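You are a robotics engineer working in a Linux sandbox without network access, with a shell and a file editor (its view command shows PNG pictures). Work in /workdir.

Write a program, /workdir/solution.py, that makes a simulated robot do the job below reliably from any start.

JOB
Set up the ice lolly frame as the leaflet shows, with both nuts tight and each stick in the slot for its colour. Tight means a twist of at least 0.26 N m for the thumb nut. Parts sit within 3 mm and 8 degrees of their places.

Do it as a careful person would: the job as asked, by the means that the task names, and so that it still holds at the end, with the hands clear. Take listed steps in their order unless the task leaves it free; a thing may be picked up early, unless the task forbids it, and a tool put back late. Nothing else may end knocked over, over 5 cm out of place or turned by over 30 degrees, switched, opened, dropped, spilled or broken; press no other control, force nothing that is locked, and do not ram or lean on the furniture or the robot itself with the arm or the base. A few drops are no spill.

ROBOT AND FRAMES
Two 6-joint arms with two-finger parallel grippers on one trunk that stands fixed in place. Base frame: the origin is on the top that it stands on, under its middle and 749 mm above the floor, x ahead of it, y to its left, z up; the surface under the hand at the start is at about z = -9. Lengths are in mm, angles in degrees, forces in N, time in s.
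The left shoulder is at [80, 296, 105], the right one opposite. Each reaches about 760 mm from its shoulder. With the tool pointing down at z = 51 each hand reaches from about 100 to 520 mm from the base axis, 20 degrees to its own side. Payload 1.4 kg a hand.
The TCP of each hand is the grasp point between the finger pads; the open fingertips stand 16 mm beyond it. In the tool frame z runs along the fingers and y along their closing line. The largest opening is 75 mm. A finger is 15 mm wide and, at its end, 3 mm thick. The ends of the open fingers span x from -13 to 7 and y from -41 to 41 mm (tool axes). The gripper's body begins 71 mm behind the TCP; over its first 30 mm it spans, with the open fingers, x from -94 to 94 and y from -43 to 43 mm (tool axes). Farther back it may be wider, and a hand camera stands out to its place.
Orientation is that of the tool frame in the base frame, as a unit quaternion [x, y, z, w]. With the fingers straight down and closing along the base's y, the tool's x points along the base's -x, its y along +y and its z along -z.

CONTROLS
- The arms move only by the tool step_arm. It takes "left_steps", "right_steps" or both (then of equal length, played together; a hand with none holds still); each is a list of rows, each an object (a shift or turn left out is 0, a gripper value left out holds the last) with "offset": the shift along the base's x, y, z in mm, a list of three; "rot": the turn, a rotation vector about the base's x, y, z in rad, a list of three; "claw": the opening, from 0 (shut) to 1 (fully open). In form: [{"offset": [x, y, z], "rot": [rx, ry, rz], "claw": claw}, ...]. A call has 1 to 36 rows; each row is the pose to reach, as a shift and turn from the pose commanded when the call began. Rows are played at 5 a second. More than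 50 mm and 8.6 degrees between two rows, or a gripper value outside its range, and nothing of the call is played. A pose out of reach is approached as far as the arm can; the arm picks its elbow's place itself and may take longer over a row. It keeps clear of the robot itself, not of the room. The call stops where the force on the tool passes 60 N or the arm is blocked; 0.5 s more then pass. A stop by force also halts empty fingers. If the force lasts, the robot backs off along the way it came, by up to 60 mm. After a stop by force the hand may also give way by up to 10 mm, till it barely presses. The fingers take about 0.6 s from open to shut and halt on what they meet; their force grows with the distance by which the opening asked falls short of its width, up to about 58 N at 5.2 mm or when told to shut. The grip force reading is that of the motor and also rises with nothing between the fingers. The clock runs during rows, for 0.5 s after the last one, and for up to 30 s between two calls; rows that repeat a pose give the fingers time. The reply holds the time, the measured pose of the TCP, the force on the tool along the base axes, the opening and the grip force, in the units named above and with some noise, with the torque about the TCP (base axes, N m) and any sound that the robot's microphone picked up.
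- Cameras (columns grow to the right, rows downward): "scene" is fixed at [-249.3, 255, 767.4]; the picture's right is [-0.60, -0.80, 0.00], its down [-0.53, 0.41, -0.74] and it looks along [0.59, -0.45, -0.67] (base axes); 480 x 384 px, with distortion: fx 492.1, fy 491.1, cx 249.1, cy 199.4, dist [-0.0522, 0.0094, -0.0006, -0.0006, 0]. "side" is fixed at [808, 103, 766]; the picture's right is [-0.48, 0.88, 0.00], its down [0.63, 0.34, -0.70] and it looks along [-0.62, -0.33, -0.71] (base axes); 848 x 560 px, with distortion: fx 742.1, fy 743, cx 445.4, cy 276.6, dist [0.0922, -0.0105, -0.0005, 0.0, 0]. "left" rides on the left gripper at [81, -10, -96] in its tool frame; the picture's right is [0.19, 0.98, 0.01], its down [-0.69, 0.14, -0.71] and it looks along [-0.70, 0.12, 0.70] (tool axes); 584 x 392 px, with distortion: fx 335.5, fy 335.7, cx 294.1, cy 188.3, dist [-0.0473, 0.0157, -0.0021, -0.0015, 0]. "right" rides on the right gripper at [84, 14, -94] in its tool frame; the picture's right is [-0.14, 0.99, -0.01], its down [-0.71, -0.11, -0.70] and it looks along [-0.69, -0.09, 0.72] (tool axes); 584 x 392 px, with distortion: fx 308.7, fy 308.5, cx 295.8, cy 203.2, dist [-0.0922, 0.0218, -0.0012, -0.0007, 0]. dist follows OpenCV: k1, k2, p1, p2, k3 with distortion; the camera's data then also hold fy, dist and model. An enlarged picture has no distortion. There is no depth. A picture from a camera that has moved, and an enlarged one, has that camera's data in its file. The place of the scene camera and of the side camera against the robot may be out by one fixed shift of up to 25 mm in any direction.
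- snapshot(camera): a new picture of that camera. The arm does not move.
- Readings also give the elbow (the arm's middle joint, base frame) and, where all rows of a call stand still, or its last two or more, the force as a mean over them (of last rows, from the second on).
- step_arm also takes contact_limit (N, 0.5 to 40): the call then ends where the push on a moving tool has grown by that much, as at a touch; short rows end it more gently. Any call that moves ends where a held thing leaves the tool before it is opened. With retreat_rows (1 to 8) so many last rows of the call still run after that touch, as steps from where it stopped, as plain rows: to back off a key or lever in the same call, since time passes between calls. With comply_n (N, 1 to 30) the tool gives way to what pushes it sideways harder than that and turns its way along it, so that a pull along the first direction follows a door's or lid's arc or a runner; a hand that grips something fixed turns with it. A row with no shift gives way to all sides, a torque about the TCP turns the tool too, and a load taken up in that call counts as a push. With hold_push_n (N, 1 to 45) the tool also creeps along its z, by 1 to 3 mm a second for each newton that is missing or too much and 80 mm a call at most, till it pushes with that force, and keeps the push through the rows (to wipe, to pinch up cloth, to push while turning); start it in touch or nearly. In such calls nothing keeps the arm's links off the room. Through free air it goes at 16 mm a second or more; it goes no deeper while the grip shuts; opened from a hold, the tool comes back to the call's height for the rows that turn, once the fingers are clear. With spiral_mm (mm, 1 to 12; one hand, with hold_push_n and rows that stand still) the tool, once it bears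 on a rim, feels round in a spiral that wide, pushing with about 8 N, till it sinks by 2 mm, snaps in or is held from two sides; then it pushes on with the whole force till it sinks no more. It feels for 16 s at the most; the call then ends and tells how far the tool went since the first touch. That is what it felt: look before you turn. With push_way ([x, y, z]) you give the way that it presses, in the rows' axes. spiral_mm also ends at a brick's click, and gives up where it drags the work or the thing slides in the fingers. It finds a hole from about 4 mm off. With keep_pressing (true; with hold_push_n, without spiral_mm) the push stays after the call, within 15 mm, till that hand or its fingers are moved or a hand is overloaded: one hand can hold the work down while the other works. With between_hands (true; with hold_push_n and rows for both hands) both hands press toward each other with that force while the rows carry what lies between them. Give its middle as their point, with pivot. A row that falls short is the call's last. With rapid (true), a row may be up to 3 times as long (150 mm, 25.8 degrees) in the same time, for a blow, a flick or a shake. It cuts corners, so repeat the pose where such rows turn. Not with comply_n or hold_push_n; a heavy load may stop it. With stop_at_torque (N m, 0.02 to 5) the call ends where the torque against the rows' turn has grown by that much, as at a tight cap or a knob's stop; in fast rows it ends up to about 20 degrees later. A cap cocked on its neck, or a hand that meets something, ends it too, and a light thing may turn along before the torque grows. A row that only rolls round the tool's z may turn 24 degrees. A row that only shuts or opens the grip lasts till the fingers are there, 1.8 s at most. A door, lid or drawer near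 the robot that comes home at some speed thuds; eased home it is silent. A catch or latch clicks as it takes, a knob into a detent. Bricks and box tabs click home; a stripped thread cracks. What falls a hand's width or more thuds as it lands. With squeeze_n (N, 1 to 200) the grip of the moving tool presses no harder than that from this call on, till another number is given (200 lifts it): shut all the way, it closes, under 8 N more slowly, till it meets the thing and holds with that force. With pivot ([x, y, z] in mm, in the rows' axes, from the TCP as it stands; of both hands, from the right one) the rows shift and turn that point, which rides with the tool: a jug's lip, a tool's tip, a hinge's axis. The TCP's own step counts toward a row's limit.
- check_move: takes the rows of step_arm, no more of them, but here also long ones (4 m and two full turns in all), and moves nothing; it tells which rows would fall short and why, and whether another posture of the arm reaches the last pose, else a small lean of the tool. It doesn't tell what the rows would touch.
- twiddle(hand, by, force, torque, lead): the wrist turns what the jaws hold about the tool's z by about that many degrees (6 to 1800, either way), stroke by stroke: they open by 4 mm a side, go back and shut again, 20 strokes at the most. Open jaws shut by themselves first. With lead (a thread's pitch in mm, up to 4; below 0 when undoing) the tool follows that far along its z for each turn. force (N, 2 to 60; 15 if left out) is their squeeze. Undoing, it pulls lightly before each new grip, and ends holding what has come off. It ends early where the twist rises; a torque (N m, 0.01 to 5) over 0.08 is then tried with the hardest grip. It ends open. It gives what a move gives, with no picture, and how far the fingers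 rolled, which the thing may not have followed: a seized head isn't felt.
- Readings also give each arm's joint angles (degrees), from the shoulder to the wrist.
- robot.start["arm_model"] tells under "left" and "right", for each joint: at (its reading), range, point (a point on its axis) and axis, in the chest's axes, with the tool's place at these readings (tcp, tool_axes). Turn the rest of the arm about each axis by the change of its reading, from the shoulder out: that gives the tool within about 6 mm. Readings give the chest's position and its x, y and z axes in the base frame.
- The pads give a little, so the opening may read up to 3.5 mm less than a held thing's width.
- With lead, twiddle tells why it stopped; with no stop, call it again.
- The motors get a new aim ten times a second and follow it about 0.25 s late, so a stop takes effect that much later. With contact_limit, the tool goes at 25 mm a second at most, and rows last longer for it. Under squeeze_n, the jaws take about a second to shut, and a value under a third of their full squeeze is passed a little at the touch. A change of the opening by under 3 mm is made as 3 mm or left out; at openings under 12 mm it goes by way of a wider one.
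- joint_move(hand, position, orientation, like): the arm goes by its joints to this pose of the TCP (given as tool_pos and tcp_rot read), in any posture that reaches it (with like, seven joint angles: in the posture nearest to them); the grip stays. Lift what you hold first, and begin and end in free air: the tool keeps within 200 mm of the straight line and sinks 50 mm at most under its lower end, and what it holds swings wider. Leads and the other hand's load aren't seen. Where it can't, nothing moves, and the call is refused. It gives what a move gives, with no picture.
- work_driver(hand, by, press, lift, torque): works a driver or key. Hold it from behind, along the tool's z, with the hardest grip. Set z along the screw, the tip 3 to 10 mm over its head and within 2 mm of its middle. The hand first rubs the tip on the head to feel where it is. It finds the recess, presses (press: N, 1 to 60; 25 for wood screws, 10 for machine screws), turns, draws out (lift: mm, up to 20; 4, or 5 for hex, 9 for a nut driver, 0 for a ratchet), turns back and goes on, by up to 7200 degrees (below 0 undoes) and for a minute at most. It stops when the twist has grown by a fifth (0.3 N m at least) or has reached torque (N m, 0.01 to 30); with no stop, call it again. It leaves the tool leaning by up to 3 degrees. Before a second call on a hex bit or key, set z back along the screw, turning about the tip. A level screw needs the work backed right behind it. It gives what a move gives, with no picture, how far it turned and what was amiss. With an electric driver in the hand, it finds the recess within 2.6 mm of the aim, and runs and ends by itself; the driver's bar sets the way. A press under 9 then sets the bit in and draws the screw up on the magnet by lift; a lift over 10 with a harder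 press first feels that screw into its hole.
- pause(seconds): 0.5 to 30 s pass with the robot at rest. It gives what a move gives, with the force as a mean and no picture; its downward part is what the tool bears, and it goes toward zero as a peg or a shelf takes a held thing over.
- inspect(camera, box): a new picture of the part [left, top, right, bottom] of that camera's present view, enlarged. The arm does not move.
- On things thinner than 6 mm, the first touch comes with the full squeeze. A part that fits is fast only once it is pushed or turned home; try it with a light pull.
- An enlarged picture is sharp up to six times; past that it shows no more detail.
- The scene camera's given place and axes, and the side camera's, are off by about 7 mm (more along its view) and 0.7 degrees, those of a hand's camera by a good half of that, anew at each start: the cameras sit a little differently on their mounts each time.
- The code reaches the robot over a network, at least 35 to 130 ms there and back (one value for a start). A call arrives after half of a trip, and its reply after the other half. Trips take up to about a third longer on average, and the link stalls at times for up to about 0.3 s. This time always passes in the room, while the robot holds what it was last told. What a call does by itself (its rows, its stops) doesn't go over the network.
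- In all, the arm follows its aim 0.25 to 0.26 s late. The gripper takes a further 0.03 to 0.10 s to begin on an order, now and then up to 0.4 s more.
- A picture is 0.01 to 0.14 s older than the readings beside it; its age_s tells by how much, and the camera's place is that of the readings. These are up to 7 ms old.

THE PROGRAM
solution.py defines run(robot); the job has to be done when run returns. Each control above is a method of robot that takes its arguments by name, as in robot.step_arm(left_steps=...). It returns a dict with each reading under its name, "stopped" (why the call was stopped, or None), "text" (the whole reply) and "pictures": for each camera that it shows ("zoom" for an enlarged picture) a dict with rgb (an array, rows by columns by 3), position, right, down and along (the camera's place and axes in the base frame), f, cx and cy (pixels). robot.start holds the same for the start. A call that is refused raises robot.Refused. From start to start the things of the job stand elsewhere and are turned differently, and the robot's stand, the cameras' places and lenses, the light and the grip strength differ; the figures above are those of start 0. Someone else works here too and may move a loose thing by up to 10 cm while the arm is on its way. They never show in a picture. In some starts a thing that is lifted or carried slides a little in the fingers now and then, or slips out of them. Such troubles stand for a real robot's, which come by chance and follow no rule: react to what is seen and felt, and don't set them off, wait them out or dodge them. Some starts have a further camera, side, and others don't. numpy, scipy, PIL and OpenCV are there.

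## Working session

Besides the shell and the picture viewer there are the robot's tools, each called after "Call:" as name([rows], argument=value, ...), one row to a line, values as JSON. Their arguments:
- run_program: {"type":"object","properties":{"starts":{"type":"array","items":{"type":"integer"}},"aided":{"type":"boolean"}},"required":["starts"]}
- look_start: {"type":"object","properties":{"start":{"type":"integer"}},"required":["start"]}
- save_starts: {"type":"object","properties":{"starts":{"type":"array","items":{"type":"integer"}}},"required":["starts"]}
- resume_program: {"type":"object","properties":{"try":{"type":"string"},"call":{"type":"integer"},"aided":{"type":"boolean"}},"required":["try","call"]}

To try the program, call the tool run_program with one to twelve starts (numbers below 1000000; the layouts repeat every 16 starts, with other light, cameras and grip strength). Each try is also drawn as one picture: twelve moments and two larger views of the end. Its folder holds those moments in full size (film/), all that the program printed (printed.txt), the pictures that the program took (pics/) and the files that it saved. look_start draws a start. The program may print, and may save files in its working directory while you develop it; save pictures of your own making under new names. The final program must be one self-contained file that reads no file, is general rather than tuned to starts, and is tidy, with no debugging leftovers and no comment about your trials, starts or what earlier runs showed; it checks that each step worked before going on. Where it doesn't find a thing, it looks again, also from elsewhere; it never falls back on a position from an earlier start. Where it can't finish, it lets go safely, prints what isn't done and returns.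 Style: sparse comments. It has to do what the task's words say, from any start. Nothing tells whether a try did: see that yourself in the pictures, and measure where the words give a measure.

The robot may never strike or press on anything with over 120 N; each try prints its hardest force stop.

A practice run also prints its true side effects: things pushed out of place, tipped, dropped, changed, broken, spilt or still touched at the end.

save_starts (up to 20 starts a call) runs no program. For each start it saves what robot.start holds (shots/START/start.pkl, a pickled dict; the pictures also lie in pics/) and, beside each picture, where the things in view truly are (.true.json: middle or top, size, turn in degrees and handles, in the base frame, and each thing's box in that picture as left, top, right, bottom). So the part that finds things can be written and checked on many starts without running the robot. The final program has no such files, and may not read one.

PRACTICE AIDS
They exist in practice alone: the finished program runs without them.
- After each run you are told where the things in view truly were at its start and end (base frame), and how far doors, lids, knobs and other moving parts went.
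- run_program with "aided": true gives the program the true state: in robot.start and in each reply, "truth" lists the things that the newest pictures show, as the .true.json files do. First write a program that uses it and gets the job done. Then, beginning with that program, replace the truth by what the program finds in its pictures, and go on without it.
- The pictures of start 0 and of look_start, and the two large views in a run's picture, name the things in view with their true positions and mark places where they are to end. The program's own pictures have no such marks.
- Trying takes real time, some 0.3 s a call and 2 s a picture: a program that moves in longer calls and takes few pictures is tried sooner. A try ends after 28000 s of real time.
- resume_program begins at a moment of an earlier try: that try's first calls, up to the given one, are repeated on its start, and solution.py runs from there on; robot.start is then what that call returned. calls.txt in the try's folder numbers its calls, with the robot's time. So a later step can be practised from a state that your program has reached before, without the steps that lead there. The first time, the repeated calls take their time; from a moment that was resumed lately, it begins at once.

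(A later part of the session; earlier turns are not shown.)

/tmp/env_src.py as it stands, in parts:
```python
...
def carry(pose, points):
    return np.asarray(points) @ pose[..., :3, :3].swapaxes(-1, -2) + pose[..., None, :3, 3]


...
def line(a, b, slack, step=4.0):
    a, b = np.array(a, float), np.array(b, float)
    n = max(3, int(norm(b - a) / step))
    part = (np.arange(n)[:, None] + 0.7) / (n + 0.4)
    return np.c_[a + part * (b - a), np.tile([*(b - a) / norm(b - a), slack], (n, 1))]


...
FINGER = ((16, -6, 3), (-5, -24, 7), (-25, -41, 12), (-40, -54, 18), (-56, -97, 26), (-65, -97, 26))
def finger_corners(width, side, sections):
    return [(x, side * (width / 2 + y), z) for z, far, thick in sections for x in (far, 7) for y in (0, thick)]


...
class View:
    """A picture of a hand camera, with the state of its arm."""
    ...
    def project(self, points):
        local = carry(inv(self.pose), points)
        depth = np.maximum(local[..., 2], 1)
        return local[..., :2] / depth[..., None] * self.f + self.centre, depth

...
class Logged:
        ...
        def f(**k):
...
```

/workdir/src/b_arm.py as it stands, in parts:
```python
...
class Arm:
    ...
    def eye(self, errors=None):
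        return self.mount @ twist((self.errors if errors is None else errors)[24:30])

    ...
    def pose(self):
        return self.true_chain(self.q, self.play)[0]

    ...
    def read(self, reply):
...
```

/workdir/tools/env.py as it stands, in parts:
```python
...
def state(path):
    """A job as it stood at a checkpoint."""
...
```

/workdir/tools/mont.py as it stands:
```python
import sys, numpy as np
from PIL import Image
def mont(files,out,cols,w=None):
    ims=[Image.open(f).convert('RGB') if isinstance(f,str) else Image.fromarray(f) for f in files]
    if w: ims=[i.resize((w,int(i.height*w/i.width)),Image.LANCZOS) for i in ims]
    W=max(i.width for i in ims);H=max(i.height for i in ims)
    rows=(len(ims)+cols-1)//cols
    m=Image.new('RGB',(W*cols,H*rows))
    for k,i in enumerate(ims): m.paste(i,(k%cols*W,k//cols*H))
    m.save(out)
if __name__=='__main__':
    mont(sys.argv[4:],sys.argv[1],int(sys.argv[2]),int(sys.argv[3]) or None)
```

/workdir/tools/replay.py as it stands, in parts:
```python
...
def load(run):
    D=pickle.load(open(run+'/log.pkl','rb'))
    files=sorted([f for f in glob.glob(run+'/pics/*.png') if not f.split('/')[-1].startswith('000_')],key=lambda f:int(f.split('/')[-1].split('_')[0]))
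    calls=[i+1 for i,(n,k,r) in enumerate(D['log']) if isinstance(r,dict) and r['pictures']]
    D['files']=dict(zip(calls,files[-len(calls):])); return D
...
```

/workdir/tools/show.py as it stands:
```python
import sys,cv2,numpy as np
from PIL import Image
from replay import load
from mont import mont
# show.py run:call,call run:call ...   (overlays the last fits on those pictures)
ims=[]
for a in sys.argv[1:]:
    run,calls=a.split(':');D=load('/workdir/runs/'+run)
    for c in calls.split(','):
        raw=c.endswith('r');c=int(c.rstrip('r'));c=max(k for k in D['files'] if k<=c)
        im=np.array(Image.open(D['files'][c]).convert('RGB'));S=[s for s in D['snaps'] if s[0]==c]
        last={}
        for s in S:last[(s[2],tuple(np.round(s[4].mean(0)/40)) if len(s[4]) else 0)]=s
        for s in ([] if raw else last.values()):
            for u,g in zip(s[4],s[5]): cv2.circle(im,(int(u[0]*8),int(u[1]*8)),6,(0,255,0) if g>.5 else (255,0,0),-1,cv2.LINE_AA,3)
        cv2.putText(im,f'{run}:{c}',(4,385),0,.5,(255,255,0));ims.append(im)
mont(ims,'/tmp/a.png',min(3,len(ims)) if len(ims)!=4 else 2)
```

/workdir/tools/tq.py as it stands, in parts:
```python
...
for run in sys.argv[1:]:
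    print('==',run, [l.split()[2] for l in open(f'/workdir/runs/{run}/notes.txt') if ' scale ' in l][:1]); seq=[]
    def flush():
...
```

```bash
cd /workdir && python3 tools/show.py 027_start106:219,104
```

```text
(no output)
```

View /tmp/a.png

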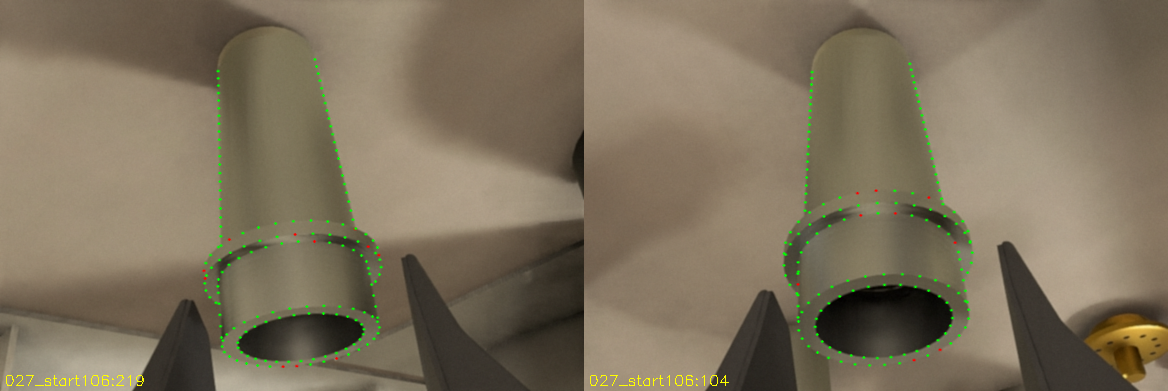

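```bash
cd /workdir && cat src/c_vision.py; cat tools/show.py tools/env.py; cat build.py
```

```text
# ---------------------------------------------------------------- vision

class View:
    """A picture of a hand camera, with the state of its arm."""

    def __init__(self, picture, arm):
        self.rgb, self.f, self.centre = picture["rgb"], picture["f"], np.array([picture["cx"], picture["cy"]])
        self.size = np.array(self.rgb.shape[1::-1])
        self.arm, self.play, self.hand = arm, arm.play, hand_solids(arm.width)
        self.q = arm.solve(picture_pose(picture) @ inv(arm.mount), arm.q, arm.chain)[0]
        self.pose = arm.true_chain(self.q, self.play)[0] @ arm.eye()

    def project(self, points):
        local = carry(inv(self.pose), points)
        depth = np.maximum(local[..., 2], 1)
        return local[..., :2] / depth[..., None] * self.f + self.centre, depth

    def inside(self, pixels, border=3):
        return ((pixels > border) & (pixels < self.size - 1 - border)).all(-1)

    def rays(self, pixels):
        return np.c_[(pixels - self.centre) / self.f, np.ones(len(pixels))]

    def on_level(self, pixels, z):
        rays = self.rays(pixels) @ self.pose[:3, :3].T
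        return self.pose[:3, 3] + rays * (z - self.pose[2, 3]) / np.minimum(rays[:, 2:], -0.01)

    def at(self, image, pixels):
        x, y = np.moveaxis(np.clip(pixels + 0.5, 0, self.size - 1).astype(int), -1, 0)
        return image[y, x]

    def behind_hand(self, points):
        eye = self.arm.eye()
        local = carry(eye @ inv(self.pose), points)
        return np.any([solid.hides(eye[:3, 3], local, 1.2 if self.arm.calibrated else 4) for solid in self.hand], 0)

    @cached_property
    def clear(self):
        """Where the picture shows the room and not the hand."""
        grid = np.stack(np.meshgrid(*(np.arange(2, n, 5) for n in self.size)), -1)
        hidden = self.behind_hand(carry(self.pose, 400 * self.rays(grid.reshape(-1, 2))))
        return cv2.resize(np.uint8(hidden.reshape(grid.shape[:2])), tuple(self.size.tolist())) == 0

    @property
    def smooth(self):
        return cv2.GaussianBlur(self.rgb.astype(np.float32), (0, 0), 0.9)

    @cached_property
    def paint(self):
        """For each colour, how clearly each pixel has it."""
        hue, saturation, value = cv2.split(cv2.cvtColor(self.smooth / 255, cv2.COLOR_RGB2HSV))
        strong = np.clip((saturation - 0.35) / 0.2, 0, 1) * (value > 0.1)
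        width = {"red": 18, "yellow": 14, "green": 45, "blue": 30}
        return {name: np.float16(strong * np.clip((width[name] - abs((hue - h + 180) % 360 - 180)) / 6, 0, 1))
                for name, h in HUES.items()}

    @cached_property
    def edge_distance(self):
        """Distance to the nearest edge in quarter pixels, for each of twelve directions."""
        gx, gy = (cv2.Sobel(self.smooth, cv2.CV_32F, i, 1 - i) for i in (1, 0))
        best = (gx ** 2 + gy ** 2).argmax(2)[..., None]
        gx, gy = (np.take_along_axis(g, best, 2)[..., 0] * 8 for g in (gx, gy))
        noise = max(float(np.percentile(np.hypot(gx, gy), 35)), 20)
        edges = cv2.Canny(gx.astype(np.int16), gy.astype(np.int16), 2.2 * noise, 4 * noise, L2gradient=True) > 0
        along = np.degrees(np.arctan2(gy, gx)) + 90
        masks = (np.uint8(~(edges & (abs((along - a + 90) % 180 - 90) < 19))) for a in range(0, 180, 15))
        return np.array([cv2.convertScaleAbs(cv2.distanceTransform(mask, cv2.DIST_L2, 3), alpha=4) for mask in masks])

    def trace(self, edges, moves=np.eye(4)):
        """Pixels, directions and pixels per mm of edge samples."""
        pixels, depth = self.project(carry(moves, edges[:, :3]))
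        along = self.project(carry(moves, edges[:, :3] + 0.1 * edges[:, 3:6]))[0] - pixels
        return pixels, along / (norm(along, axis=-1, keepdims=True) + 1e-9), self.f / depth

    def agreement(self, edges, reach, moves=np.eye(4)):
        pixels, along, zoom = self.trace(edges, moves)
        x, y = np.moveaxis(np.clip(pixels + 0.5, 0, self.size - 1).astype(int), -1, 0)
        distance = self.edge_distance[np.round(heading(along) / 15).astype(int) % 12, y, x] / 4
        return np.where(self.inside(pixels), 1 - np.minimum(distance / np.hypot(reach, (0.45 + edges[:, 6]) * zoom), 1) ** 2, 0.25)

    def match(self, edges, reach):
        """Finds the picture's edge across each sample: the samples found, their pixels, normals and spreads."""
        pixels, along, zoom = self.trace(edges)
        normals, slack = along[:, ::-1] * (-1, 1), edges[:, 6] * zoom
        steps = np.arange(-12, 12.1, 0.5)
        grid = pixels[:, None] + steps[:, None] * normals[:, None]
        image = self.rgb.astype(np.float32)
        profile = sum(cv2.remap(image, np.float32(grid + shift * along[:, None]), None, cv2.INTER_LINEAR,
                                borderMode=cv2.BORDER_REPLICATE) for shift in (-1.2, 0, 1.2)) / 3
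        slope = norm(gaussian_filter1d(profile, 1.5, axis=1, order=1), axis=2)
        before, peak, after = slope[:, :-2], slope[:, 1:-1], slope[:, 2:]
        near = steps[1:-1] / np.hypot(reach, 1.5 * slack)[:, None]
        merit = np.sqrt(peak) * np.exp(-near ** 2) * ((peak > before) & (peak >= after) & (peak > 1.3) & (abs(near) < 1.3))
        found = np.flatnonzero(merit.max(1) > 0)
        best = merit.argmax(1)[found]
        a, b, c = before[found, best], peak[found, best], after[found, best]
        offset = steps[best + 1] + 0.25 * (a - c) / (a - 2 * b + c)
        return found, pixels[found] + offset[:, None] * normals[found], normals[found], np.hypot(0.25, slack[found])

    def residuals(self, points, pixels, normals, spread, reach=0):
        """Robustly weighted misses of matched points, and their slopes against a shift of each point."""
        now, depth = self.project(points)
        miss = ((now - pixels) * normals).sum(1)
        slope = np.c_[self.f * normals, -((now - self.centre) * normals).sum(1)] / depth[:, None] @ self.pose[:3, :3].T
        weight = 0.4 / spread / np.sqrt(1 + miss ** 2 / (spread ** 2 + (reach / 3) ** 2))
        return miss * weight, slope * weight[:, None]


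def about(origin, points, slope):
    """Slopes against a shift and a turn about the origin."""
    return np.c_[slope, np.radians(np.cross(points - origin, slope))]


class World:
    """What stands on the table, and how it is told from pictures."""

    def __init__(self):
        self.things, self.scale = [], 1.0
        self.random = np.random.default_rng(1)

    def all(self, kind):
        return [thing for thing in self.things if thing.kind == kind]

    def size(self, thing):
        return 1.0 if thing.kind == "leaflet" else self.scale

    def placing(self, thing):
        return thing.pose @ np.diag([self.size(thing)] * 3 + [1])

    def corners(self, thing):
        return carry(self.placing(thing), np.vstack([solid.corners for solid in thing.solids]))

    def middle(self, thing):
        return self.corners(thing).mean(0)

    def rests(self, kind):
        return [frame(rest[:3, 3] * (self.scale - 1)) @ rest for rest, _ in RESTS[kind]]

    def hidden(self, eye, points, things, grow):
        hidden = np.zeros(len(points), bool)
        for thing in things:
            local = carry(inv(self.placing(thing)), np.vstack([eye, points]))
            for solid in thing.solids:
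                hidden |= solid.hides(local[0], local[1:], grow)
        return hidden

    def outline(self, view, thing, alone=False):
        """The edge samples that the view should show of a thing and of what rests on it."""
        parts = [thing] + [t for t in self.things if t.base is thing and not alone]
        return np.vstack([self.own_outline(view, part, self.things) for part in parts])

    def own_outline(self, view, thing, others):
        eye, placing = view.pose[:3, 3], self.placing(thing)
        edges = np.vstack([solid.edges(carry(inv(placing), [eye])[0]) for solid in thing.solids] + thing.marks)
        edges = np.c_[carry(placing, edges[:, :3]), edges[:, 3:6] @ thing.pose[:3, :3].T, edges[:, 6]]
        edges = edges[view.inside(view.project(edges[:, :3])[0])]
        if len(edges):
            edges = edges[~(view.behind_hand(edges[:, :3]) | self.hidden(eye, edges[:, :3], [thing], -0.1))]
            edges = edges[~self.hidden(eye, edges[:, :3], [other for other in others if other is not thing], 0.8)]
        return edges

    def best_views(self, views, thing, count):
        return sorted(views, key=lambda view: -len(self.outline(view, thing)) / norm((view.pose - thing.pose)[:3, 3]))[:count]

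    def quality(self, views, thing):
        """The share of a thing's outline that the views bear out; None if they hardly show its place."""
        marks = np.concatenate([view.agreement(self.outline(view, thing), 2) for view in views])
        return marks.mean() if len(marks) >= 20 else None

    def search(self, clouds, pivot, root):
        """The motion, about the pivot and within the spread given by root, that best lays samples on edges."""
        clouds = [(view, self.random.permutation(edges)[:max(50, 170 // len(clouds))]) for view, edges in clouds]

        def moves(z):
            return pivot @ twist(z @ root.T) @ inv(pivot)

        def score(z, reach):
            move = moves(z)
            marks = np.concatenate([view.agreement(edges, reach, move) for view, edges in clouds], -1)
            return marks.mean(-1) - 0.003 * (z ** 2).sum(-1)

        drift = 1000 * np.concatenate([view.trace(edges, moves(np.eye(6) / 1000))[0] - view.trace(edges)[0]
                                       for view, edges in clouds], 1)
        ways, gains, _ = np.linalg.svd(drift.reshape(6, -1) / np.sqrt(drift.shape[1]), full_matrices=False)
        reach = 3.0
        while (count := np.maximum(1, 6 * gains / reach).prod()) > 3000:
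            reach *= 1.2
        z = np.vstack([np.zeros(6), 1.3 * self.random.normal(size=(int(100 + 2 * count), 6)) * (gains > reach / 6) @ ways.T])
        marks = score(z, 1.5 * reach)
        marks[0] = 1
        keep = int(np.clip(count / 20, 6, 60))
        while reach > 0.7:
            z = z[np.argsort(-marks)[:keep]]
            steps = self.random.normal(size=(len(z), 36, 6)) * np.minimum(0.4, 0.45 * reach / (gains + 1e-6)) @ ways.T
            steps[:, 0] = 0
            marks = score(z[:, None] + steps, max(2, 1.2 * reach))
            z, marks = z + steps[np.arange(len(z)), marks.argmax(1)], marks.max(1)
            reach, keep = 0.72 * reach, max(4, int(0.7 * keep))
        return moves(z[marks.argmax()])

    def fit(self, views, thing, spread, pivot=None, alone=False):
        """Moves a thing to where the views show it, within the spread of shifts and turns about the pivot."""
        pivot, prior, spread = thing.pose if pivot is None else pivot, thing.pose, np.array(spread, float)
        clouds = [(view, edges) for view in views if len(edges := self.outline(view, thing)) >= 8]
        if not clouds:
            return 0
        thing.pose = self.search(clouds, pivot, np.diag(spread)) @ prior
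        axes = np.kron(np.eye(2), pivot[:3, :3])
        for reach in (3.5, 2.5, 1.5):
            matches = []
            for view, _ in clouds:
                if len(edges := self.outline(view, thing, alone)):
                    found, *seen = view.match(edges, reach)
                    matches.append((view, carry(inv(thing.pose), edges[found, :3]), seen))
            for _ in range(4):
                x = untwist(inv(pivot) @ thing.pose @ inv(prior) @ pivot)
                curve, pull = np.diag(spread ** -2), x / spread ** 2
                for view, local, seen in matches:
                    points = carry(thing.pose, local)
                    miss, slope = view.residuals(points, *seen, reach)
                    slope = about((pivot @ twist(x))[:3, 3], points, slope) @ axes
                    curve, pull = curve + slope.T @ slope, pull + slope.T @ miss
                thing.pose = pivot @ twist(x - np.linalg.solve(curve, pull)) @ inv(pivot) @ prior
        thing.sd = np.sqrt(np.diag(inv(curve)))  #D
        return self.quality(views, thing) or 0

    def fit_around(self, views, thing, spread):
        """Fits about the thing's middle; where its pattern repeats, also at the neighbouring matches."""
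        pitch, fits = 100.6 if thing.kind == "leaflet" else 42 * self.scale, []
        steps = (0, -1, 1, -2, 2) if thing.kind in (*PLATES, "leaflet", "stand") else (0,)
        for thing.pose in thing.pose @ frame(np.outer(steps, (pitch, 0, 0))):
            pivot = frame(self.middle(thing), (0, 0, heading(thing.pose[:3, 0])))
            fits.append((self.fit(views, thing, spread, pivot), thing.pose))
        quality, thing.pose = max(fits, key=first)
        return quality

    def scan(self, view, kind, places, attitudes):
        """Poses within 30 mm of the places, in any of the attitudes, where the view's edges suggest a part; best first."""
        steps = np.arange(-30, 30, 3)
        moves, found = frame([(x, y, 0) for x in steps for y in steps]), []
        for place in places:
            best = (0, None)
            for pose in frame(place) @ attitudes:
                edges = self.own_outline(view, Thing(kind, pose), [])
                if len(edges) >= 25:
                    marks = view.agreement(self.random.permutation(edges)[:60], 4, moves).mean(1)
                    best = max(best, (marks.max(), moves[marks.argmax()] @ pose), key=first)
            found.append(best)
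        return [pose for mark, pose in sorted(found, key=first, reverse=True) if mark > 0.45]

    def spots(self, views, kind, colour, grid):
        """Places on the grid where the views show the dark or coloured patch of a small part, best first."""
        total, count = np.zeros(grid.shape[:2]), np.zeros(grid.shape[:2])
        if kind == "stick":
            inner, outer = np.array([(0, 0, z) for z in range(46, 104, 5)]), np.array([(0, 0, z) for z in (24, 112, 118)])
        else:
            z, r_in, r_out = (77, 9, 16.5) if kind == "mould" else (13, 9, 24)
            inner, outer = ring(0, z, r_in)[::3, :3], ring(0, z, r_out)[::4, :3]
        for view in views:
            near = view.inside(view.project(grid + self.scale * inner[0])[0])
            if not near.any():
                continue
            pixels, depth = view.project(grid[near][:, None] + self.scale * np.vstack([inner, outer]))
            seen = (view.inside(pixels) & view.at(view.clear, pixels) & (depth < 1.9 * view.f)).all(-1)
            values = view.at(view.paint[colour] if colour else view.smooth.max(2), pixels)
            within, around = values[..., :len(inner)], values[..., len(inner):]
            if colour:
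                mark = within.mean(-1) - 0.5 * around.mean(-1)
            else:
                mark = 1 - np.percentile(within, 80, axis=-1) / (np.percentile(around, 25, axis=-1) + 1)
            total[near] += seen * np.maximum(mark, 0)
            count[near] += seen
        marks = total / (count + 0.7)
        peaks = (marks == maximum_filter(marks, 9)) & (marks > (0.25 if colour else 0.12))
        return grid[peaks][np.argsort(-marks[peaks])]


class Calibration:
    """Fits the errors of one arm, the kit's scale and the places of the things to that arm's pictures."""

    def __init__(self, world, arm, anchored):
        self.world, self.arm, self.anchored = world, arm, anchored
        self.views, self.matches, self.jitter = [], [], np.zeros((0, 6))
        self.covariance = np.diag(SPREAD ** 2)
        self.anchors = {thing: thing.pose for thing in world.things}

    def cameras(self, views, jitter):
        """Camera poses, and their shifts and turns (own axes) against the arm's errors and the joints' jitter."""
        q, play = np.array([view.q for view in views]) + jitter, np.array([view.play for view in views])

        def poses(change):
            errors = self.arm.errors + change[6:]
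            return self.arm.true_chain(q + change[:6], play, errors)[0] @ self.arm.eye(errors)

        now = poses(np.zeros(6 + SPREAD.size))
        slopes = 1000 * np.stack([untwist(inv(now) @ poses(change)) for change in np.eye(6 + SPREAD.size) / 1000], -1)
        return now, slopes[..., 6:], slopes[..., :6]

    def landmarks(self):
        return [thing for thing in self.world.things if thing.kind != "holder" and not thing.base]

    def measure(self, view, reach):
        matches = []
        for thing in self.landmarks():
            edges = self.world.outline(view, thing)
            if len(edges) >= 12 and view.agreement(edges, reach + 1).mean() > 0.4:
                found, *seen = view.match(edges, reach)
                matches.append((thing, carry(inv(self.world.placing(thing)), edges[found, :3]), seen))
        return matches

    def add(self, view):
        """Takes a picture in if the known things are found in it."""
        edges = np.vstack([self.world.outline(view, thing) for thing in self.landmarks()])
        if len(edges) < 60:
            return False
        slope, expected = self.cameras([view], 0)[1][0], view.pose
        loose = 3 if len(self.views) < 3 else 0.7
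        root = np.linalg.cholesky(slope @ self.covariance @ slope.T + np.diag([loose] * 3 + [loose / 5] * 3) ** 2)
        move = self.world.search([(view, edges)], view.pose, root)
        view.pose = inv(move) @ view.pose
        edges = np.vstack([self.world.outline(view, thing) for thing in self.landmarks()])
        note("calib view", len(self.views), len(edges), view.agreement(edges, 3).mean(), untwist(inv(expected) @ view.pose))  #D
        if len(edges) < 60 or view.agreement(edges, 3).mean() < 0.55:
            view.pose = expected
            return False
        self.views.append(view)
        self.jitter = np.vstack([self.jitter, np.zeros(6)])
        self.matches.append(self.measure(view, 3))
        self.adjust((300, 30, 3))
        self.matches[-1] = self.measure(view, 2)
        self.adjust((2, 1))
        return True

    def polish(self):
        self.matches = [self.measure(view, 1.8) for view in self.views]
        self.adjust((1, 0, 0))

    def adjust(self, reaches):
        world, things, n = self.world, self.landmarks(), SPREAD.size
        first_view = n + 1 + 3 * len(things)
        spread = np.r_[SPREAD, 1e-5 if self.anchored else 0.05, np.full(3 * len(things), 0.7 if self.anchored else 20),
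                       np.full(self.jitter.size, 0.05)]
        for reach in reaches:
            poses, by_error, by_jitter = self.cameras(self.views, self.jitter)
            strayed = [np.r_[(t.pose - self.anchors[t])[:2, 3], untwist(t.pose @ inv(self.anchors[t]))[5]]
                       if self.anchored else np.zeros(3) for t in things]
            curve = np.diag(spread ** -2)
            pull = curve @ np.r_[self.arm.errors, 0 if self.anchored else world.scale - 1, np.ravel(strayed), self.jitter.ravel()]
            for i, (view, matches) in enumerate(zip(self.views, self.matches)):
                view.pose = poses[i]
                for thing, local, seen in matches:
                    points, origin = carry(world.placing(thing), local), thing.pose[:3, 3]
                    miss, slope = view.residuals(points, *seen, reach)
                    camera = -about(view.pose[:3, 3], points, slope) @ np.kron(np.eye(2), view.pose[:3, :3])
                    growth = (slope * (points - origin)).sum(1) / world.scale * (thing.kind != "leaflet")
                    rows = np.c_[camera @ by_error[i], growth, about(origin, points, slope)[:, (0, 1, 5)], camera @ by_jitter[i]]
                    at = np.r_[:n + 1, n + 1 + 3 * things.index(thing) + np.arange(3), first_view + 6 * i + np.arange(6)]
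                    curve[np.ix_(at, at)] += rows.T @ rows
                    pull[at] += rows.T @ miss
            covariance = inv(curve)
            step = -covariance @ pull
            self.covariance = covariance[:n, :n]
            self.arm.errors = self.arm.errors + step[:n]
            world.scale += step[n]
            self.jitter = self.jitter + step[first_view:].reshape(-1, 6)
            for thing, (x, y, yaw) in zip(things, step[n + 1:first_view].reshape(-1, 3)):
                origin = thing.pose[:3, 3]
                thing.pose = frame(origin + (x, y, 0), (0, 0, yaw)) @ frame(-origin) @ thing.pose
        for view, pose in zip(self.views, self.cameras(self.views, self.jitter)[0]):
            view.pose = pose
import sys,cv2,numpy as np
from PIL import Image
from replay import load
from mont import mont
# show.py run:call,call run:call ...   (overlays the last fits on those pictures)
ims=[]
for a in sys.argv[1:]:
    run,calls=a.split(':');D=load('/workdir/runs/'+run)
    for c in calls.split(','):
        raw=c.endswith('r');c=int(c.rstrip('r'));c=max(k for k in D['files'] if k<=c)
        im=np.array(Image.open(D['files'][c]).convert('RGB'));S=[s for s in D['snaps'] if s[0]==c]
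        last={}
        for s in S:last[(s[2],tuple(np.round(s[4].mean(0)/40)) if len(s[4]) else 0)]=s
        for s in ([] if raw else last.values()):
            for u,g in zip(s[4],s[5]): cv2.circle(im,(int(u[0]*8),int(u[1]*8)),6,(0,255,0) if g>.5 else (255,0,0),-1,cv2.LINE_AA,3)
        cv2.putText(im,f'{run}:{c}',(4,385),0,.5,(255,255,0));ims.append(im)
mont(ims,'/tmp/a.png',min(3,len(ims)) if len(ims)!=4 else 2)
import sys; sys.path.append('/workdir/tools'); sys.path.append('/workdir')
from replay import *
from mont import mont
import build, time
G={'__name__':'sol'}; open('/tmp/env_src.py','w').write(build.source()); exec(compile(build.source(),'/tmp/env_src.py','exec'),G); G['DEBUG']['echo']=True
globals().update({k:v for k,v in G.items() if k!='__name__'})
def setup(run='runs/007_start0'):
    robot=Replay('/workdir/'+run); world, arms = World(), [Arm(robot, side) for side in ("left", "right")]
    return world,arms,Mover(world,arms)
def state(path):
    """A job as it stood at a checkpoint."""
    run=path.rsplit('/',1)[0]; S=pickle.load(open('/workdir/'+path,'rb')); job=Job(Replay('/workdir/'+run)); w,arms=job.world,job.arms
    w.scale=S['scale']; w.things=[Thing(k,seat,c) for k,c,seat,_ in S['things']]; bases=[None]+arms+w.things
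    for t,(*_,b) in zip(w.things,S['things']): t.base=bases[b]
    for a,d in zip(arms,S['arms']): vars(a).update(d)
    job.arm,job.bench=arms[S['arm']],S['bench']; job.todo=steps(([None]*6+S['order'])[-6:])[-S['left']:]
    return job
import glob, sys, base64
def source(final=False, extra=(), state=None):
    s = "".join(open(f).read() for f in sorted(glob.glob("/workdir/src/*.py")))
    if final:
        return "".join(l for l in s.splitlines(True) if not l.rstrip().endswith("#D"))
    dev = open("/workdir/tools/dev.py").read()
    if state:
        dev = dev.replace("STATE = None  # STATE", "import base64\nSTATE = pickle.loads(base64.b64decode(%r))" % base64.b64encode(open(state, "rb").read()))
    return s + "".join(open(f).read() for f in extra) + dev
if __name__ == "__main__":
    st = [a for a in sys.argv[1:] if a.endswith(".pkl")]
    open("/workdir/solution.py", "w").write(source("final" in sys.argv, [a for a in sys.argv[1:] if a.endswith(".py")], st[0] if st else None))
```

```bash
cd /workdir && export OMP_NUM_THREADS=1 && cat tools/replay.py | head -70; cat tools/dev.py | head -120
```

```text
import pickle, glob, sys, numpy as np
from PIL import Image
sys.path.append('/workdir')
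class End(BaseException): pass
def load(run):
    D=pickle.load(open(run+'/log.pkl','rb'))
    files=sorted([f for f in glob.glob(run+'/pics/*.png') if not f.split('/')[-1].startswith('000_')],key=lambda f:int(f.split('/')[-1].split('_')[0]))
    calls=[i+1 for i,(n,k,r) in enumerate(D['log']) if isinstance(r,dict) and r['pictures']]
    D['files']=dict(zip(calls,files[-len(calls):])); return D
class Replay:
    class Refused(Exception): pass
    def __init__(s,run,stop=10**9): s.D=load(run); s.start=s.D['start']; s.i=0; s.stop=min(stop,len(s.D['log']))
    def __getattr__(s,n):
        def f(**k):
            if s.i>=s.stop: raise End('end')
            m,a,r=s.D['log'][s.i]; s.i+=1
            if m!=n: raise End(f'diverged at {s.i}: {n} vs {m}')
            if isinstance(r,str): raise s.Refused(r)
            return dict(r,pictures={c:dict(p,rgb=np.array(Image.open(s.D['files'][s.i]).convert('RGB'))) for c,p in r['pictures'].items()})
        return f
def replay(run,stop=10**9,new=False,echo=True,patch=None):
    import build
    src=build.source() if new else open(run+'/solution.py').read()
    st=[l for l in open(run+'/solution.py') if l.startswith('STATE = pickle')]
    if st: src=src.replace('STATE = None  # STATE','import base64\n'+st[0])
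    open('/tmp/replayed.py','w').write(src)
    G={'__name__':'sol'}; exec(compile(src,'/tmp/replayed.py','exec'),G); G['DEBUG']['echo']=True
    if not echo: G['note']=lambda *a:None
    if patch: patch(G)
    try: G['run'](Replay(run,stop))
    except End as e:
        print(e); tb=e.__traceback__; G['frames']={}
        while tb: G['frames'][tb.tb_frame.f_code.co_name]=tb.tb_frame.f_locals; tb=tb.tb_next
    return G
if __name__=='__main__': replay(sys.argv[1],int(sys.argv[2]) if len(sys.argv)>2 else 10**9,'new' in sys.argv)


import pickle, time, traceback, sys
np.set_printoptions(precision=2, suppress=True, linewidth=250)
DEBUG = dict(lines=[], log=[], snaps=[], echo=False)


def note(*a):
    s = "%d " % len(DEBUG["log"]) + " ".join("%.2f" % x if isinstance(x, (float, np.floating)) else str(x) for x in a)
    DEBUG["lines"].append(s)
    if DEBUG["echo"]:
        print(s)


def report():
    w = DEBUG["world"]
    note("scale", "%.4f" % w.scale, w.scale * 312)
    for t in w.things:
        note("  at", t, untwist(t.pose))
    for a in DEBUG["arms"]:
        note("  cal", a.side, a.errors[:36])


def feel(arm):
    r = arm.reply
    return np.r_[r.get(f"{arm.side}_mean force", r[f"{arm.side}_ft_force"]), r[f"{arm.side}_ft_torque"]]


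def truth(thing):
    r = DEBUG["log"][-1][2]
    c = [t for t in r.get("truth", []) if t["name"].endswith(thing.kind)]
    st = [t for t in r.get("truth", []) if t["name"].endswith("stand")]
    if c:
        mid = DEBUG["world"].corners(thing)
        mid = (mid.min(0) + mid.max(0)) / 2
        t = min(c, key=lambda t: norm(t["centre"] - mid))
        note("      TRUE", t["name"], t["centre"], t["yaw"], "tilt", t["tilt"], t["foot_top_z"], "off", (t["centre"] - mid).round(1), "stand", [(t["centre"], t["yaw"]) for t in st])


def checkpoint():
    w, arms = DEBUG["world"], DEBUG["arms"]
    bases = [None] + arms + w.things
    state = dict(scale=w.scale, things=[(t.kind, t.colour, t.seat, bases.index(t.base)) for t in w.things],
                 arms=[{k: getattr(a, k) for k in ("errors", "calibrated", "aim", "play", "q", "mount", "width", "gripped")} for a in arms],
                 start=dict(next((r for n, k, r in DEBUG["log"][::-1] if n == "step_arm" and isinstance(r, dict)), DEBUG["start"]), arm_model=DEBUG["start"]["arm_model"]),
                 extra={k: v for k, v in vars(w).items() if k in ("clutter", "vacant")}, order=[s.colour for s in DEBUG["job"].todo[-6:]], left=len(DEBUG["job"].todo), bench=DEBUG["job"].bench, arm=arms.index(DEBUG["job"].arm))
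    if not DEBUG["echo"]:
        state["call"] = len(DEBUG["log"]) + (STATE["call"] if STATE else 0)
        pickle.dump(state, open("state_%d.pkl" % state["call"], "wb"))
        note("CHECKPOINT", state["call"])


STATE = None  # STATE


def restore():
    if STATE is None:
        return False
    w, arms = DEBUG["world"], DEBUG["arms"]
    w.scale = STATE["scale"]
    vars(w).update(STATE["extra"])
    job = DEBUG["job"]
    job.arm, job.bench = arms[STATE["arm"]], STATE.get("bench", frame((210, -185, 0), (0, 0, -80)))
    job.todo = steps(([None] * 6 + STATE["order"])[-6:])[-STATE.get("left", 20 - STATE.get("done", sum(t[3] > 0 for t in STATE["things"]))):]
    w.things = [Thing(k, seat, c) for k, c, seat, _ in STATE["things"]]
    bases = [None] + arms + w.things
    for t, (*_, b) in zip(w.things, STATE["things"]):
        t.base = bases[b]
        if t.base in arms:
            t.base.held = t
    for a, d in zip(arms, STATE["arms"]):
        vars(a).update(d)
        a.width = 0
        DEBUG["mover"].blanks[a] = a.look()
        a.width = d["width"]
    return True


class Logged:
    def __init__(s, robot):
        s.r, s.start, s.Refused = robot, STATE["start"] if STATE else robot.start, robot.Refused
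        DEBUG["start"] = s.start

    def __getattr__(s, n):
        def f(**k):
            try:
                r = getattr(s.r, n)(**k)
            except s.Refused as e:
                DEBUG["log"].append((n, k, str(e)))
                note("REFUSED", n, str(e))
                raise
            q = dict(r, pictures={c: {a: b for a, b in p.items() if a != "rgb"} for c, p in r["pictures"].items()})
            DEBUG["log"].append((n, k, q))
            for l in r["text"].split("\n"):
                if any(w in l for w in ("sound", "hear", "thud", "crack", "microphone", "click")):
                    note("SOUND", l[:100])
            return r
        return f


_view_init, _fit = View.__init__, World.fit


def _init(self, picture, arm):
    _view_init(self, picture, arm)
    self.call = len(DEBUG["log"])


def _fit2(self, views, thing, *a, **k):
    q = _fit(self, views, thing, *a, **k)
    for v in views:
        e = self.outline(v, thing)
        DEBUG["snaps"].append((v.call, len(DEBUG["log"]), str(thing), q, np.float32(v.project(e[:, :3])[0]), np.float16(v.agreement(e, 2))))
    return q


View.__init__, World.fit, _run = _init, _fit2, run


def run(robot):
```

```bash
cd /workdir && export OMP_NUM_THREADS=1 && cat > tools/tips.py <<'EOF'
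from env import *
import re
ims=[]
for run in sys.argv[1:]:
    run,*c=run.split(':')
    st=sorted(glob.glob(f'/workdir/runs/{run}/state_*.pkl'),key=lambda f:int(f.split('_')[-1][:-4]))[1]
    job=state(st[9:]); arm=job.arm; D=load('/workdir/runs/'+run)
    L=[l for l in open(f'/workdir/runs/{run}/notes.txt') if 'sight mould' in l]
    call=int(c[0]) if c else int(L[2].split()[0])
    r=[r for n,k,r in D['log'][:call] if n=='step_arm'][-1]; arm.read(r)
    p=dict(D['log'][call-1][2]['pictures']['zoom'],rgb=np.array(Image.open(D['files'][call]).convert('RGB')))
    v=View(p,arm); im=p['rgb'].copy()
    for side in (-1,1):
        pts=np.array(finger_corners(arm.width,side,FINGER[:2]))
        u=v.project(carry(v.pose@inv(arm.eye()),pts))[0]
        for a,b in ((0,1),(1,3),(3,2),(2,0),(2,6),(3,7),(0,4)):
            cv2.line(im,tuple((u[a]*8).astype(int)),tuple((u[b]*8).astype(int)),(0,255,255),1,cv2.LINE_AA,3)
    print(run,call,v.f/130,arm.errors[24:30],arm.width)
    cv2.putText(im,f'{run}:{call}',(4,20),0,.5,(255,255,0));ims.append(im)
mont(ims,'/tmp/a.png',3)
EOF
cd tools && python3 tips.py 027_start106:219 027_start100 027_start101 027_start102 027_start103 027_start110
```

```text
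027_start106 219 4.73923076923077 [ 2.98  1.03 -6.23 -0.1   0.45  0.22] 47.1
027_start100 85 5.182307692307693 [ 0.68 -1.   -3.62  0.34 -0.01  0.03] 44.7
027_start101 82 5.083846153846154 [-4.89 -3.3  -0.24  0.   -0.13  0.02] 45.9
027_start102 78 4.803076923076923 [-2.28  3.68  9.66 -0.23  0.14  0.2 ] 46.4
027_start103 89 5.463076923076923 [0.72 2.56 1.26 0.13 0.11 0.05] 47.5
027_start110 90 4.862307692307692 [ 0.54 -2.54  5.03  0.09  0.07  0.04] 46.9
```

View /tmp/a.png

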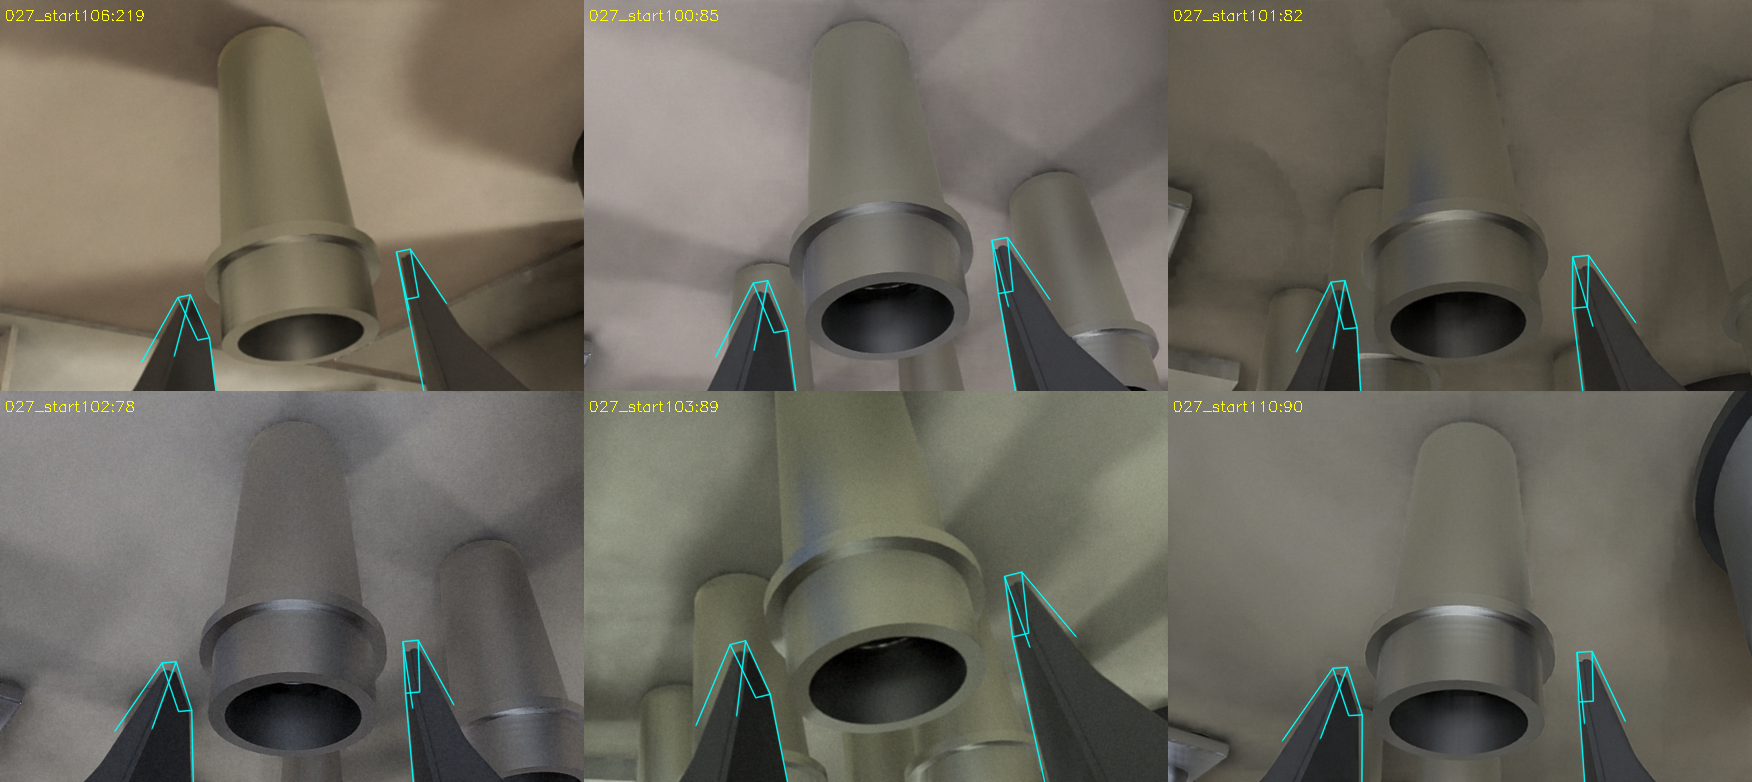

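```bash
cd /workdir && cat > solution.py <<'EOF'
def run(robot):
    def see():
        robot.inspect(camera="right", box=[150, 60, 450, 260])
    see()
    for w in (41, 37, 33, 29):
        r = robot.step_arm(right_steps=[{"claw": w / 75}] * 3, squeeze_n=30)
        print(w, r["right_gripper_width"], r["right_grasp_force"], r["right_tool_pos"])
        see()
    r = robot.step_arm(right_steps=[{"claw": 0}] * 3, squeeze_n=30)
    print(r["right_gripper_width"], r["right_grasp_force"], r["right_tool_pos"])
    see()
EOF
```

```text
(no output)
```

Call:
resume_program(try="027_start106", call=220)

```text
start 106: the program ran to its end; ended at 395 s after 11 calls; force stops 0; side effects: lolly mould3 is still touched; picture: runs/028_start106/film.png
truly, at the start (base frame, mm): mould stand middle [331.0, -194.0, 57.0], turned -87.0 degrees; mould rack middle [229.0, -206.0, 3.0], turned -81.0 degrees; slotted cover middle [428.0, -185.0, 3.0], turned -85.0 degrees; lolly mould middle [217.0, 3.0, 37.0], turned -85.0 degrees; green stick middle [308.0, -417.0, 56.0], turned -89.0 degrees; lolly mould middle [130.0, 39.0, 37.0], turned -87.0 degrees; yellow stick middle [378.0, -416.0, 56.0], turned -89.0 degrees; lolly mould middle [285.0, 22.0, 37.0], turned -83.0 degrees; red stick middle [237.0, -419.0, 56.0], turned -89.0 degrees; lolly mould middle [401.0, 129.0, 37.0], turned -105.0 degrees; red stick middle [272.0, -418.0, 56.0], turned -89.0 degrees; lolly mould middle [412.0, 25.0, 37.0], turned -90.0 degrees; yellow stick middle [413.0, -415.0, 56.0], turned -89.0 degrees; lolly mould middle [246.0, 121.0, 37.0], turned -83.0 degrees; green stick middle [343.0, -416.0, 56.0], turned -89.0 degrees; thumb nut middle [239.0, -509.0, 6.0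], turned -82.0 degrees
truly, at the end (base frame, mm): mould stand middle [331.0, -194.0, 57.0], turned -87.0 degrees; mould rack middle [330.0, -195.0, 69.0], turned -87.0 degrees; slotted cover middle [428.0, -185.0, 3.0], turned -85.0 degrees; lolly mould middle [335.0, -304.0, 52.0], turned -84.0 degrees; green stick middle [308.0, -417.0, 56.0], turned -89.0 degrees; lolly mould middle [133.0, 110.0, 14.0], turned -164.0 degrees; yellow stick middle [378.0, -416.0, 56.0], turned -89.0 degrees; lolly mould middle [333.0, -261.0, 52.0], turned -72.0 degrees; red stick middle [237.0, -419.0, 56.0], turned -89.0 degrees; lolly mould middle [400.0, 129.0, 38.0], turned -105.0 degrees; red stick middle [272.0, -418.0, 56.0], turned -89.0 degrees; lolly mould middle [329.0, -174.0, 52.0], turned -93.0 degrees; yellow stick middle [413.0, -415.0, 56.0], turned -89.0 degrees; lolly mould middle [331.0, -217.0, 52.0], turned -89.0 degrees; green stick middle [343.0, -416.0, 56.0], turned -89.0 degrees; thumb nut middle [239.0, -509.0, 6.0], turned -82.0 degrees
41 42.1 0.0 [396.8, 127.3, 84.3]
37 37.1 0.1 [397.3, 127.1, 85.6]
33 32.9 55.8 [397.5, 127.1, 85.5]
29 33.1 30.3 [397.3, 127.2, 85.5]
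33.1 30.7 [397.3, 127.2, 85.5]
```

```bash
cd /workdir && cat > solution.py <<'EOF'
def run(robot):
    def see():
        robot.inspect(camera="right", box=[0, 0, 584, 392])
    for i in range(6):
        r = robot.step_arm(right_steps=[{"claw": 0}] * 3, squeeze_n=30)
        print(r["right_gripper_width"], r["right_grasp_force"], r["right_tool_pos"], r["t"])
        see()
        if r["right_gripper_width"] < 20:
            print(r["text"])
            break
        r = robot.step_arm(right_steps=[{"claw": 47.1/75}] * 3, squeeze_n=200)
EOF
```

```text
(no output)
```

Call:
resume_program(try="027_start106", call=220)

```text
start 106: the program ran to its end; ended at 391 s after 2 calls; force stops 0; side effects: none; picture: runs/029_start106/film.png
truly, at the start (base frame, mm): mould stand middle [331.0, -194.0, 57.0], turned -87.0 degrees; mould rack middle [229.0, -206.0, 3.0], turned -81.0 degrees; slotted cover middle [428.0, -185.0, 3.0], turned -85.0 degrees; lolly mould middle [217.0, 3.0, 37.0], turned -85.0 degrees; green stick middle [308.0, -417.0, 56.0], turned -89.0 degrees; lolly mould middle [130.0, 39.0, 37.0], turned -87.0 degrees; yellow stick middle [378.0, -416.0, 56.0], turned -89.0 degrees; lolly mould middle [285.0, 22.0, 37.0], turned -83.0 degrees; red stick middle [237.0, -419.0, 56.0], turned -89.0 degrees; lolly mould middle [401.0, 129.0, 37.0], turned -105.0 degrees; red stick middle [272.0, -418.0, 56.0], turned -89.0 degrees; lolly mould middle [412.0, 25.0, 37.0], turned -90.0 degrees; yellow stick middle [413.0, -415.0, 56.0], turned -89.0 degrees; lolly mould middle [246.0, 121.0, 37.0], turned -83.0 degrees; green stick middle [343.0, -416.0, 56.0], turned -89.0 degrees; thumb nut middle [239.0, -509.0, 6.0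], turned -82.0 degrees
truly, at the end (base frame, mm): mould stand middle [331.0, -194.0, 57.0], turned -87.0 degrees; mould rack middle [330.0, -195.0, 69.0], turned -87.0 degrees; slotted cover middle [428.0, -185.0, 3.0], turned -85.0 degrees; lolly mould middle [335.0, -304.0, 52.0], turned -84.0 degrees; green stick middle [308.0, -417.0, 56.0], turned -89.0 degrees; yellow stick middle [378.0, -416.0, 56.0], turned -89.0 degrees; lolly mould middle [333.0, -261.0, 52.0], turned -72.0 degrees; red stick middle [237.0, -419.0, 56.0], turned -89.0 degrees; lolly mould middle [475.0, 122.0, 14.0], turned 115.0 degrees; red stick middle [272.0, -418.0, 56.0], turned -89.0 degrees; lolly mould middle [329.0, -174.0, 52.0], turned -93.0 degrees; yellow stick middle [413.0, -415.0, 56.0], turned -89.0 degrees; lolly mould middle [331.0, -217.0, 52.0], turned -89.0 degrees; green stick middle [343.0, -416.0, 56.0], turned -89.0 degrees; thumb nut middle [239.0, -509.0, 6.0], turned -82.0 degrees; thumb nut middle [295.0, -500.0, 6.0], turned -91.0 degrees
0.0 45.3 [397.4, 127.2, 85.5] 390.7
t: 390.7
left_tool_pos: [181.8, 445.1, 269.6]
left_tcp_rot: [-0.405, 0.864, 0.128, 0.271]
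left_ft_force: [0.5, -0.4, 0.0]
left_mean force: [0.05, -0.04, 0.41]
left_ft_torque: [-0.01, 0.03, -0.01]
left_gripper_width: 0.0
left_grasp_force: 43.1
left_joint angles: [-49.8, -29.3, 0.0, 94.7, 79.8, 90.3, 0.3]
left_elbow: [-10.8, 216.0, 334.8]
right_tool_pos: [397.4, 127.2, 85.5]
right_tcp_rot: [-0.448, 0.851, 0.146, 0.233]
right_ft_force: [1.3, 1.4, -0.6]
right_mean force: [0.09, 0.61, -0.23]
right_ft_torque: [-0.01, 0.0, -0.01]
right_gripper_width: 0.0
right_grasp_force: 45.3
right_joint angles: [50.5, 44.2, 0.0, 55.3, 48.8, 85.0, -3.7]
right_elbow: [190.2, -143.0, 293.9]
right joints allow a turn about the tool's z of: [120.0, -110.0]
chest position: [-0.2, 0.2, 104.9]
chest axes: [[1.0, 0.0, 0.0], [0.0, 1.0, 0.0], [0.0, 0.0, 1.0]]
```

```bash
cd /workdir && ls runs/028_start106/pics runs/029_start106/pics runs/029_start106/film | head -60; python3 - <<'EOF'
import sys,glob; sys.path.append('tools')
from mont import mont
from PIL import Image
import numpy as np
f=sorted(glob.glob('runs/028_start106/pics/*zoom.png'))[-6:]
mont([np.array(Image.open(x).convert('RGB')) for x in f],'/tmp/a.png',3)
EOF
```

```text
runs/028_start106/pics:
255_zoom.json
255_zoom.png
257_zoom.json
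257_zoom.png
259_zoom.json
259_zoom.png
261_zoom.json
261_zoom.png
263_zoom.json
263_zoom.png
265_zoom.json
265_zoom.png

runs/029_start106/film:
00_387s.png
01_387s.png
02_387s.png
03_387s.png
04_387s.png
05_387s.png
06_391s.png
07_391s.png
08_391s.png
09_391s.png
10_391s.png
11_391s.png

runs/029_start106/pics:
256_zoom.json
256_zoom.png
```

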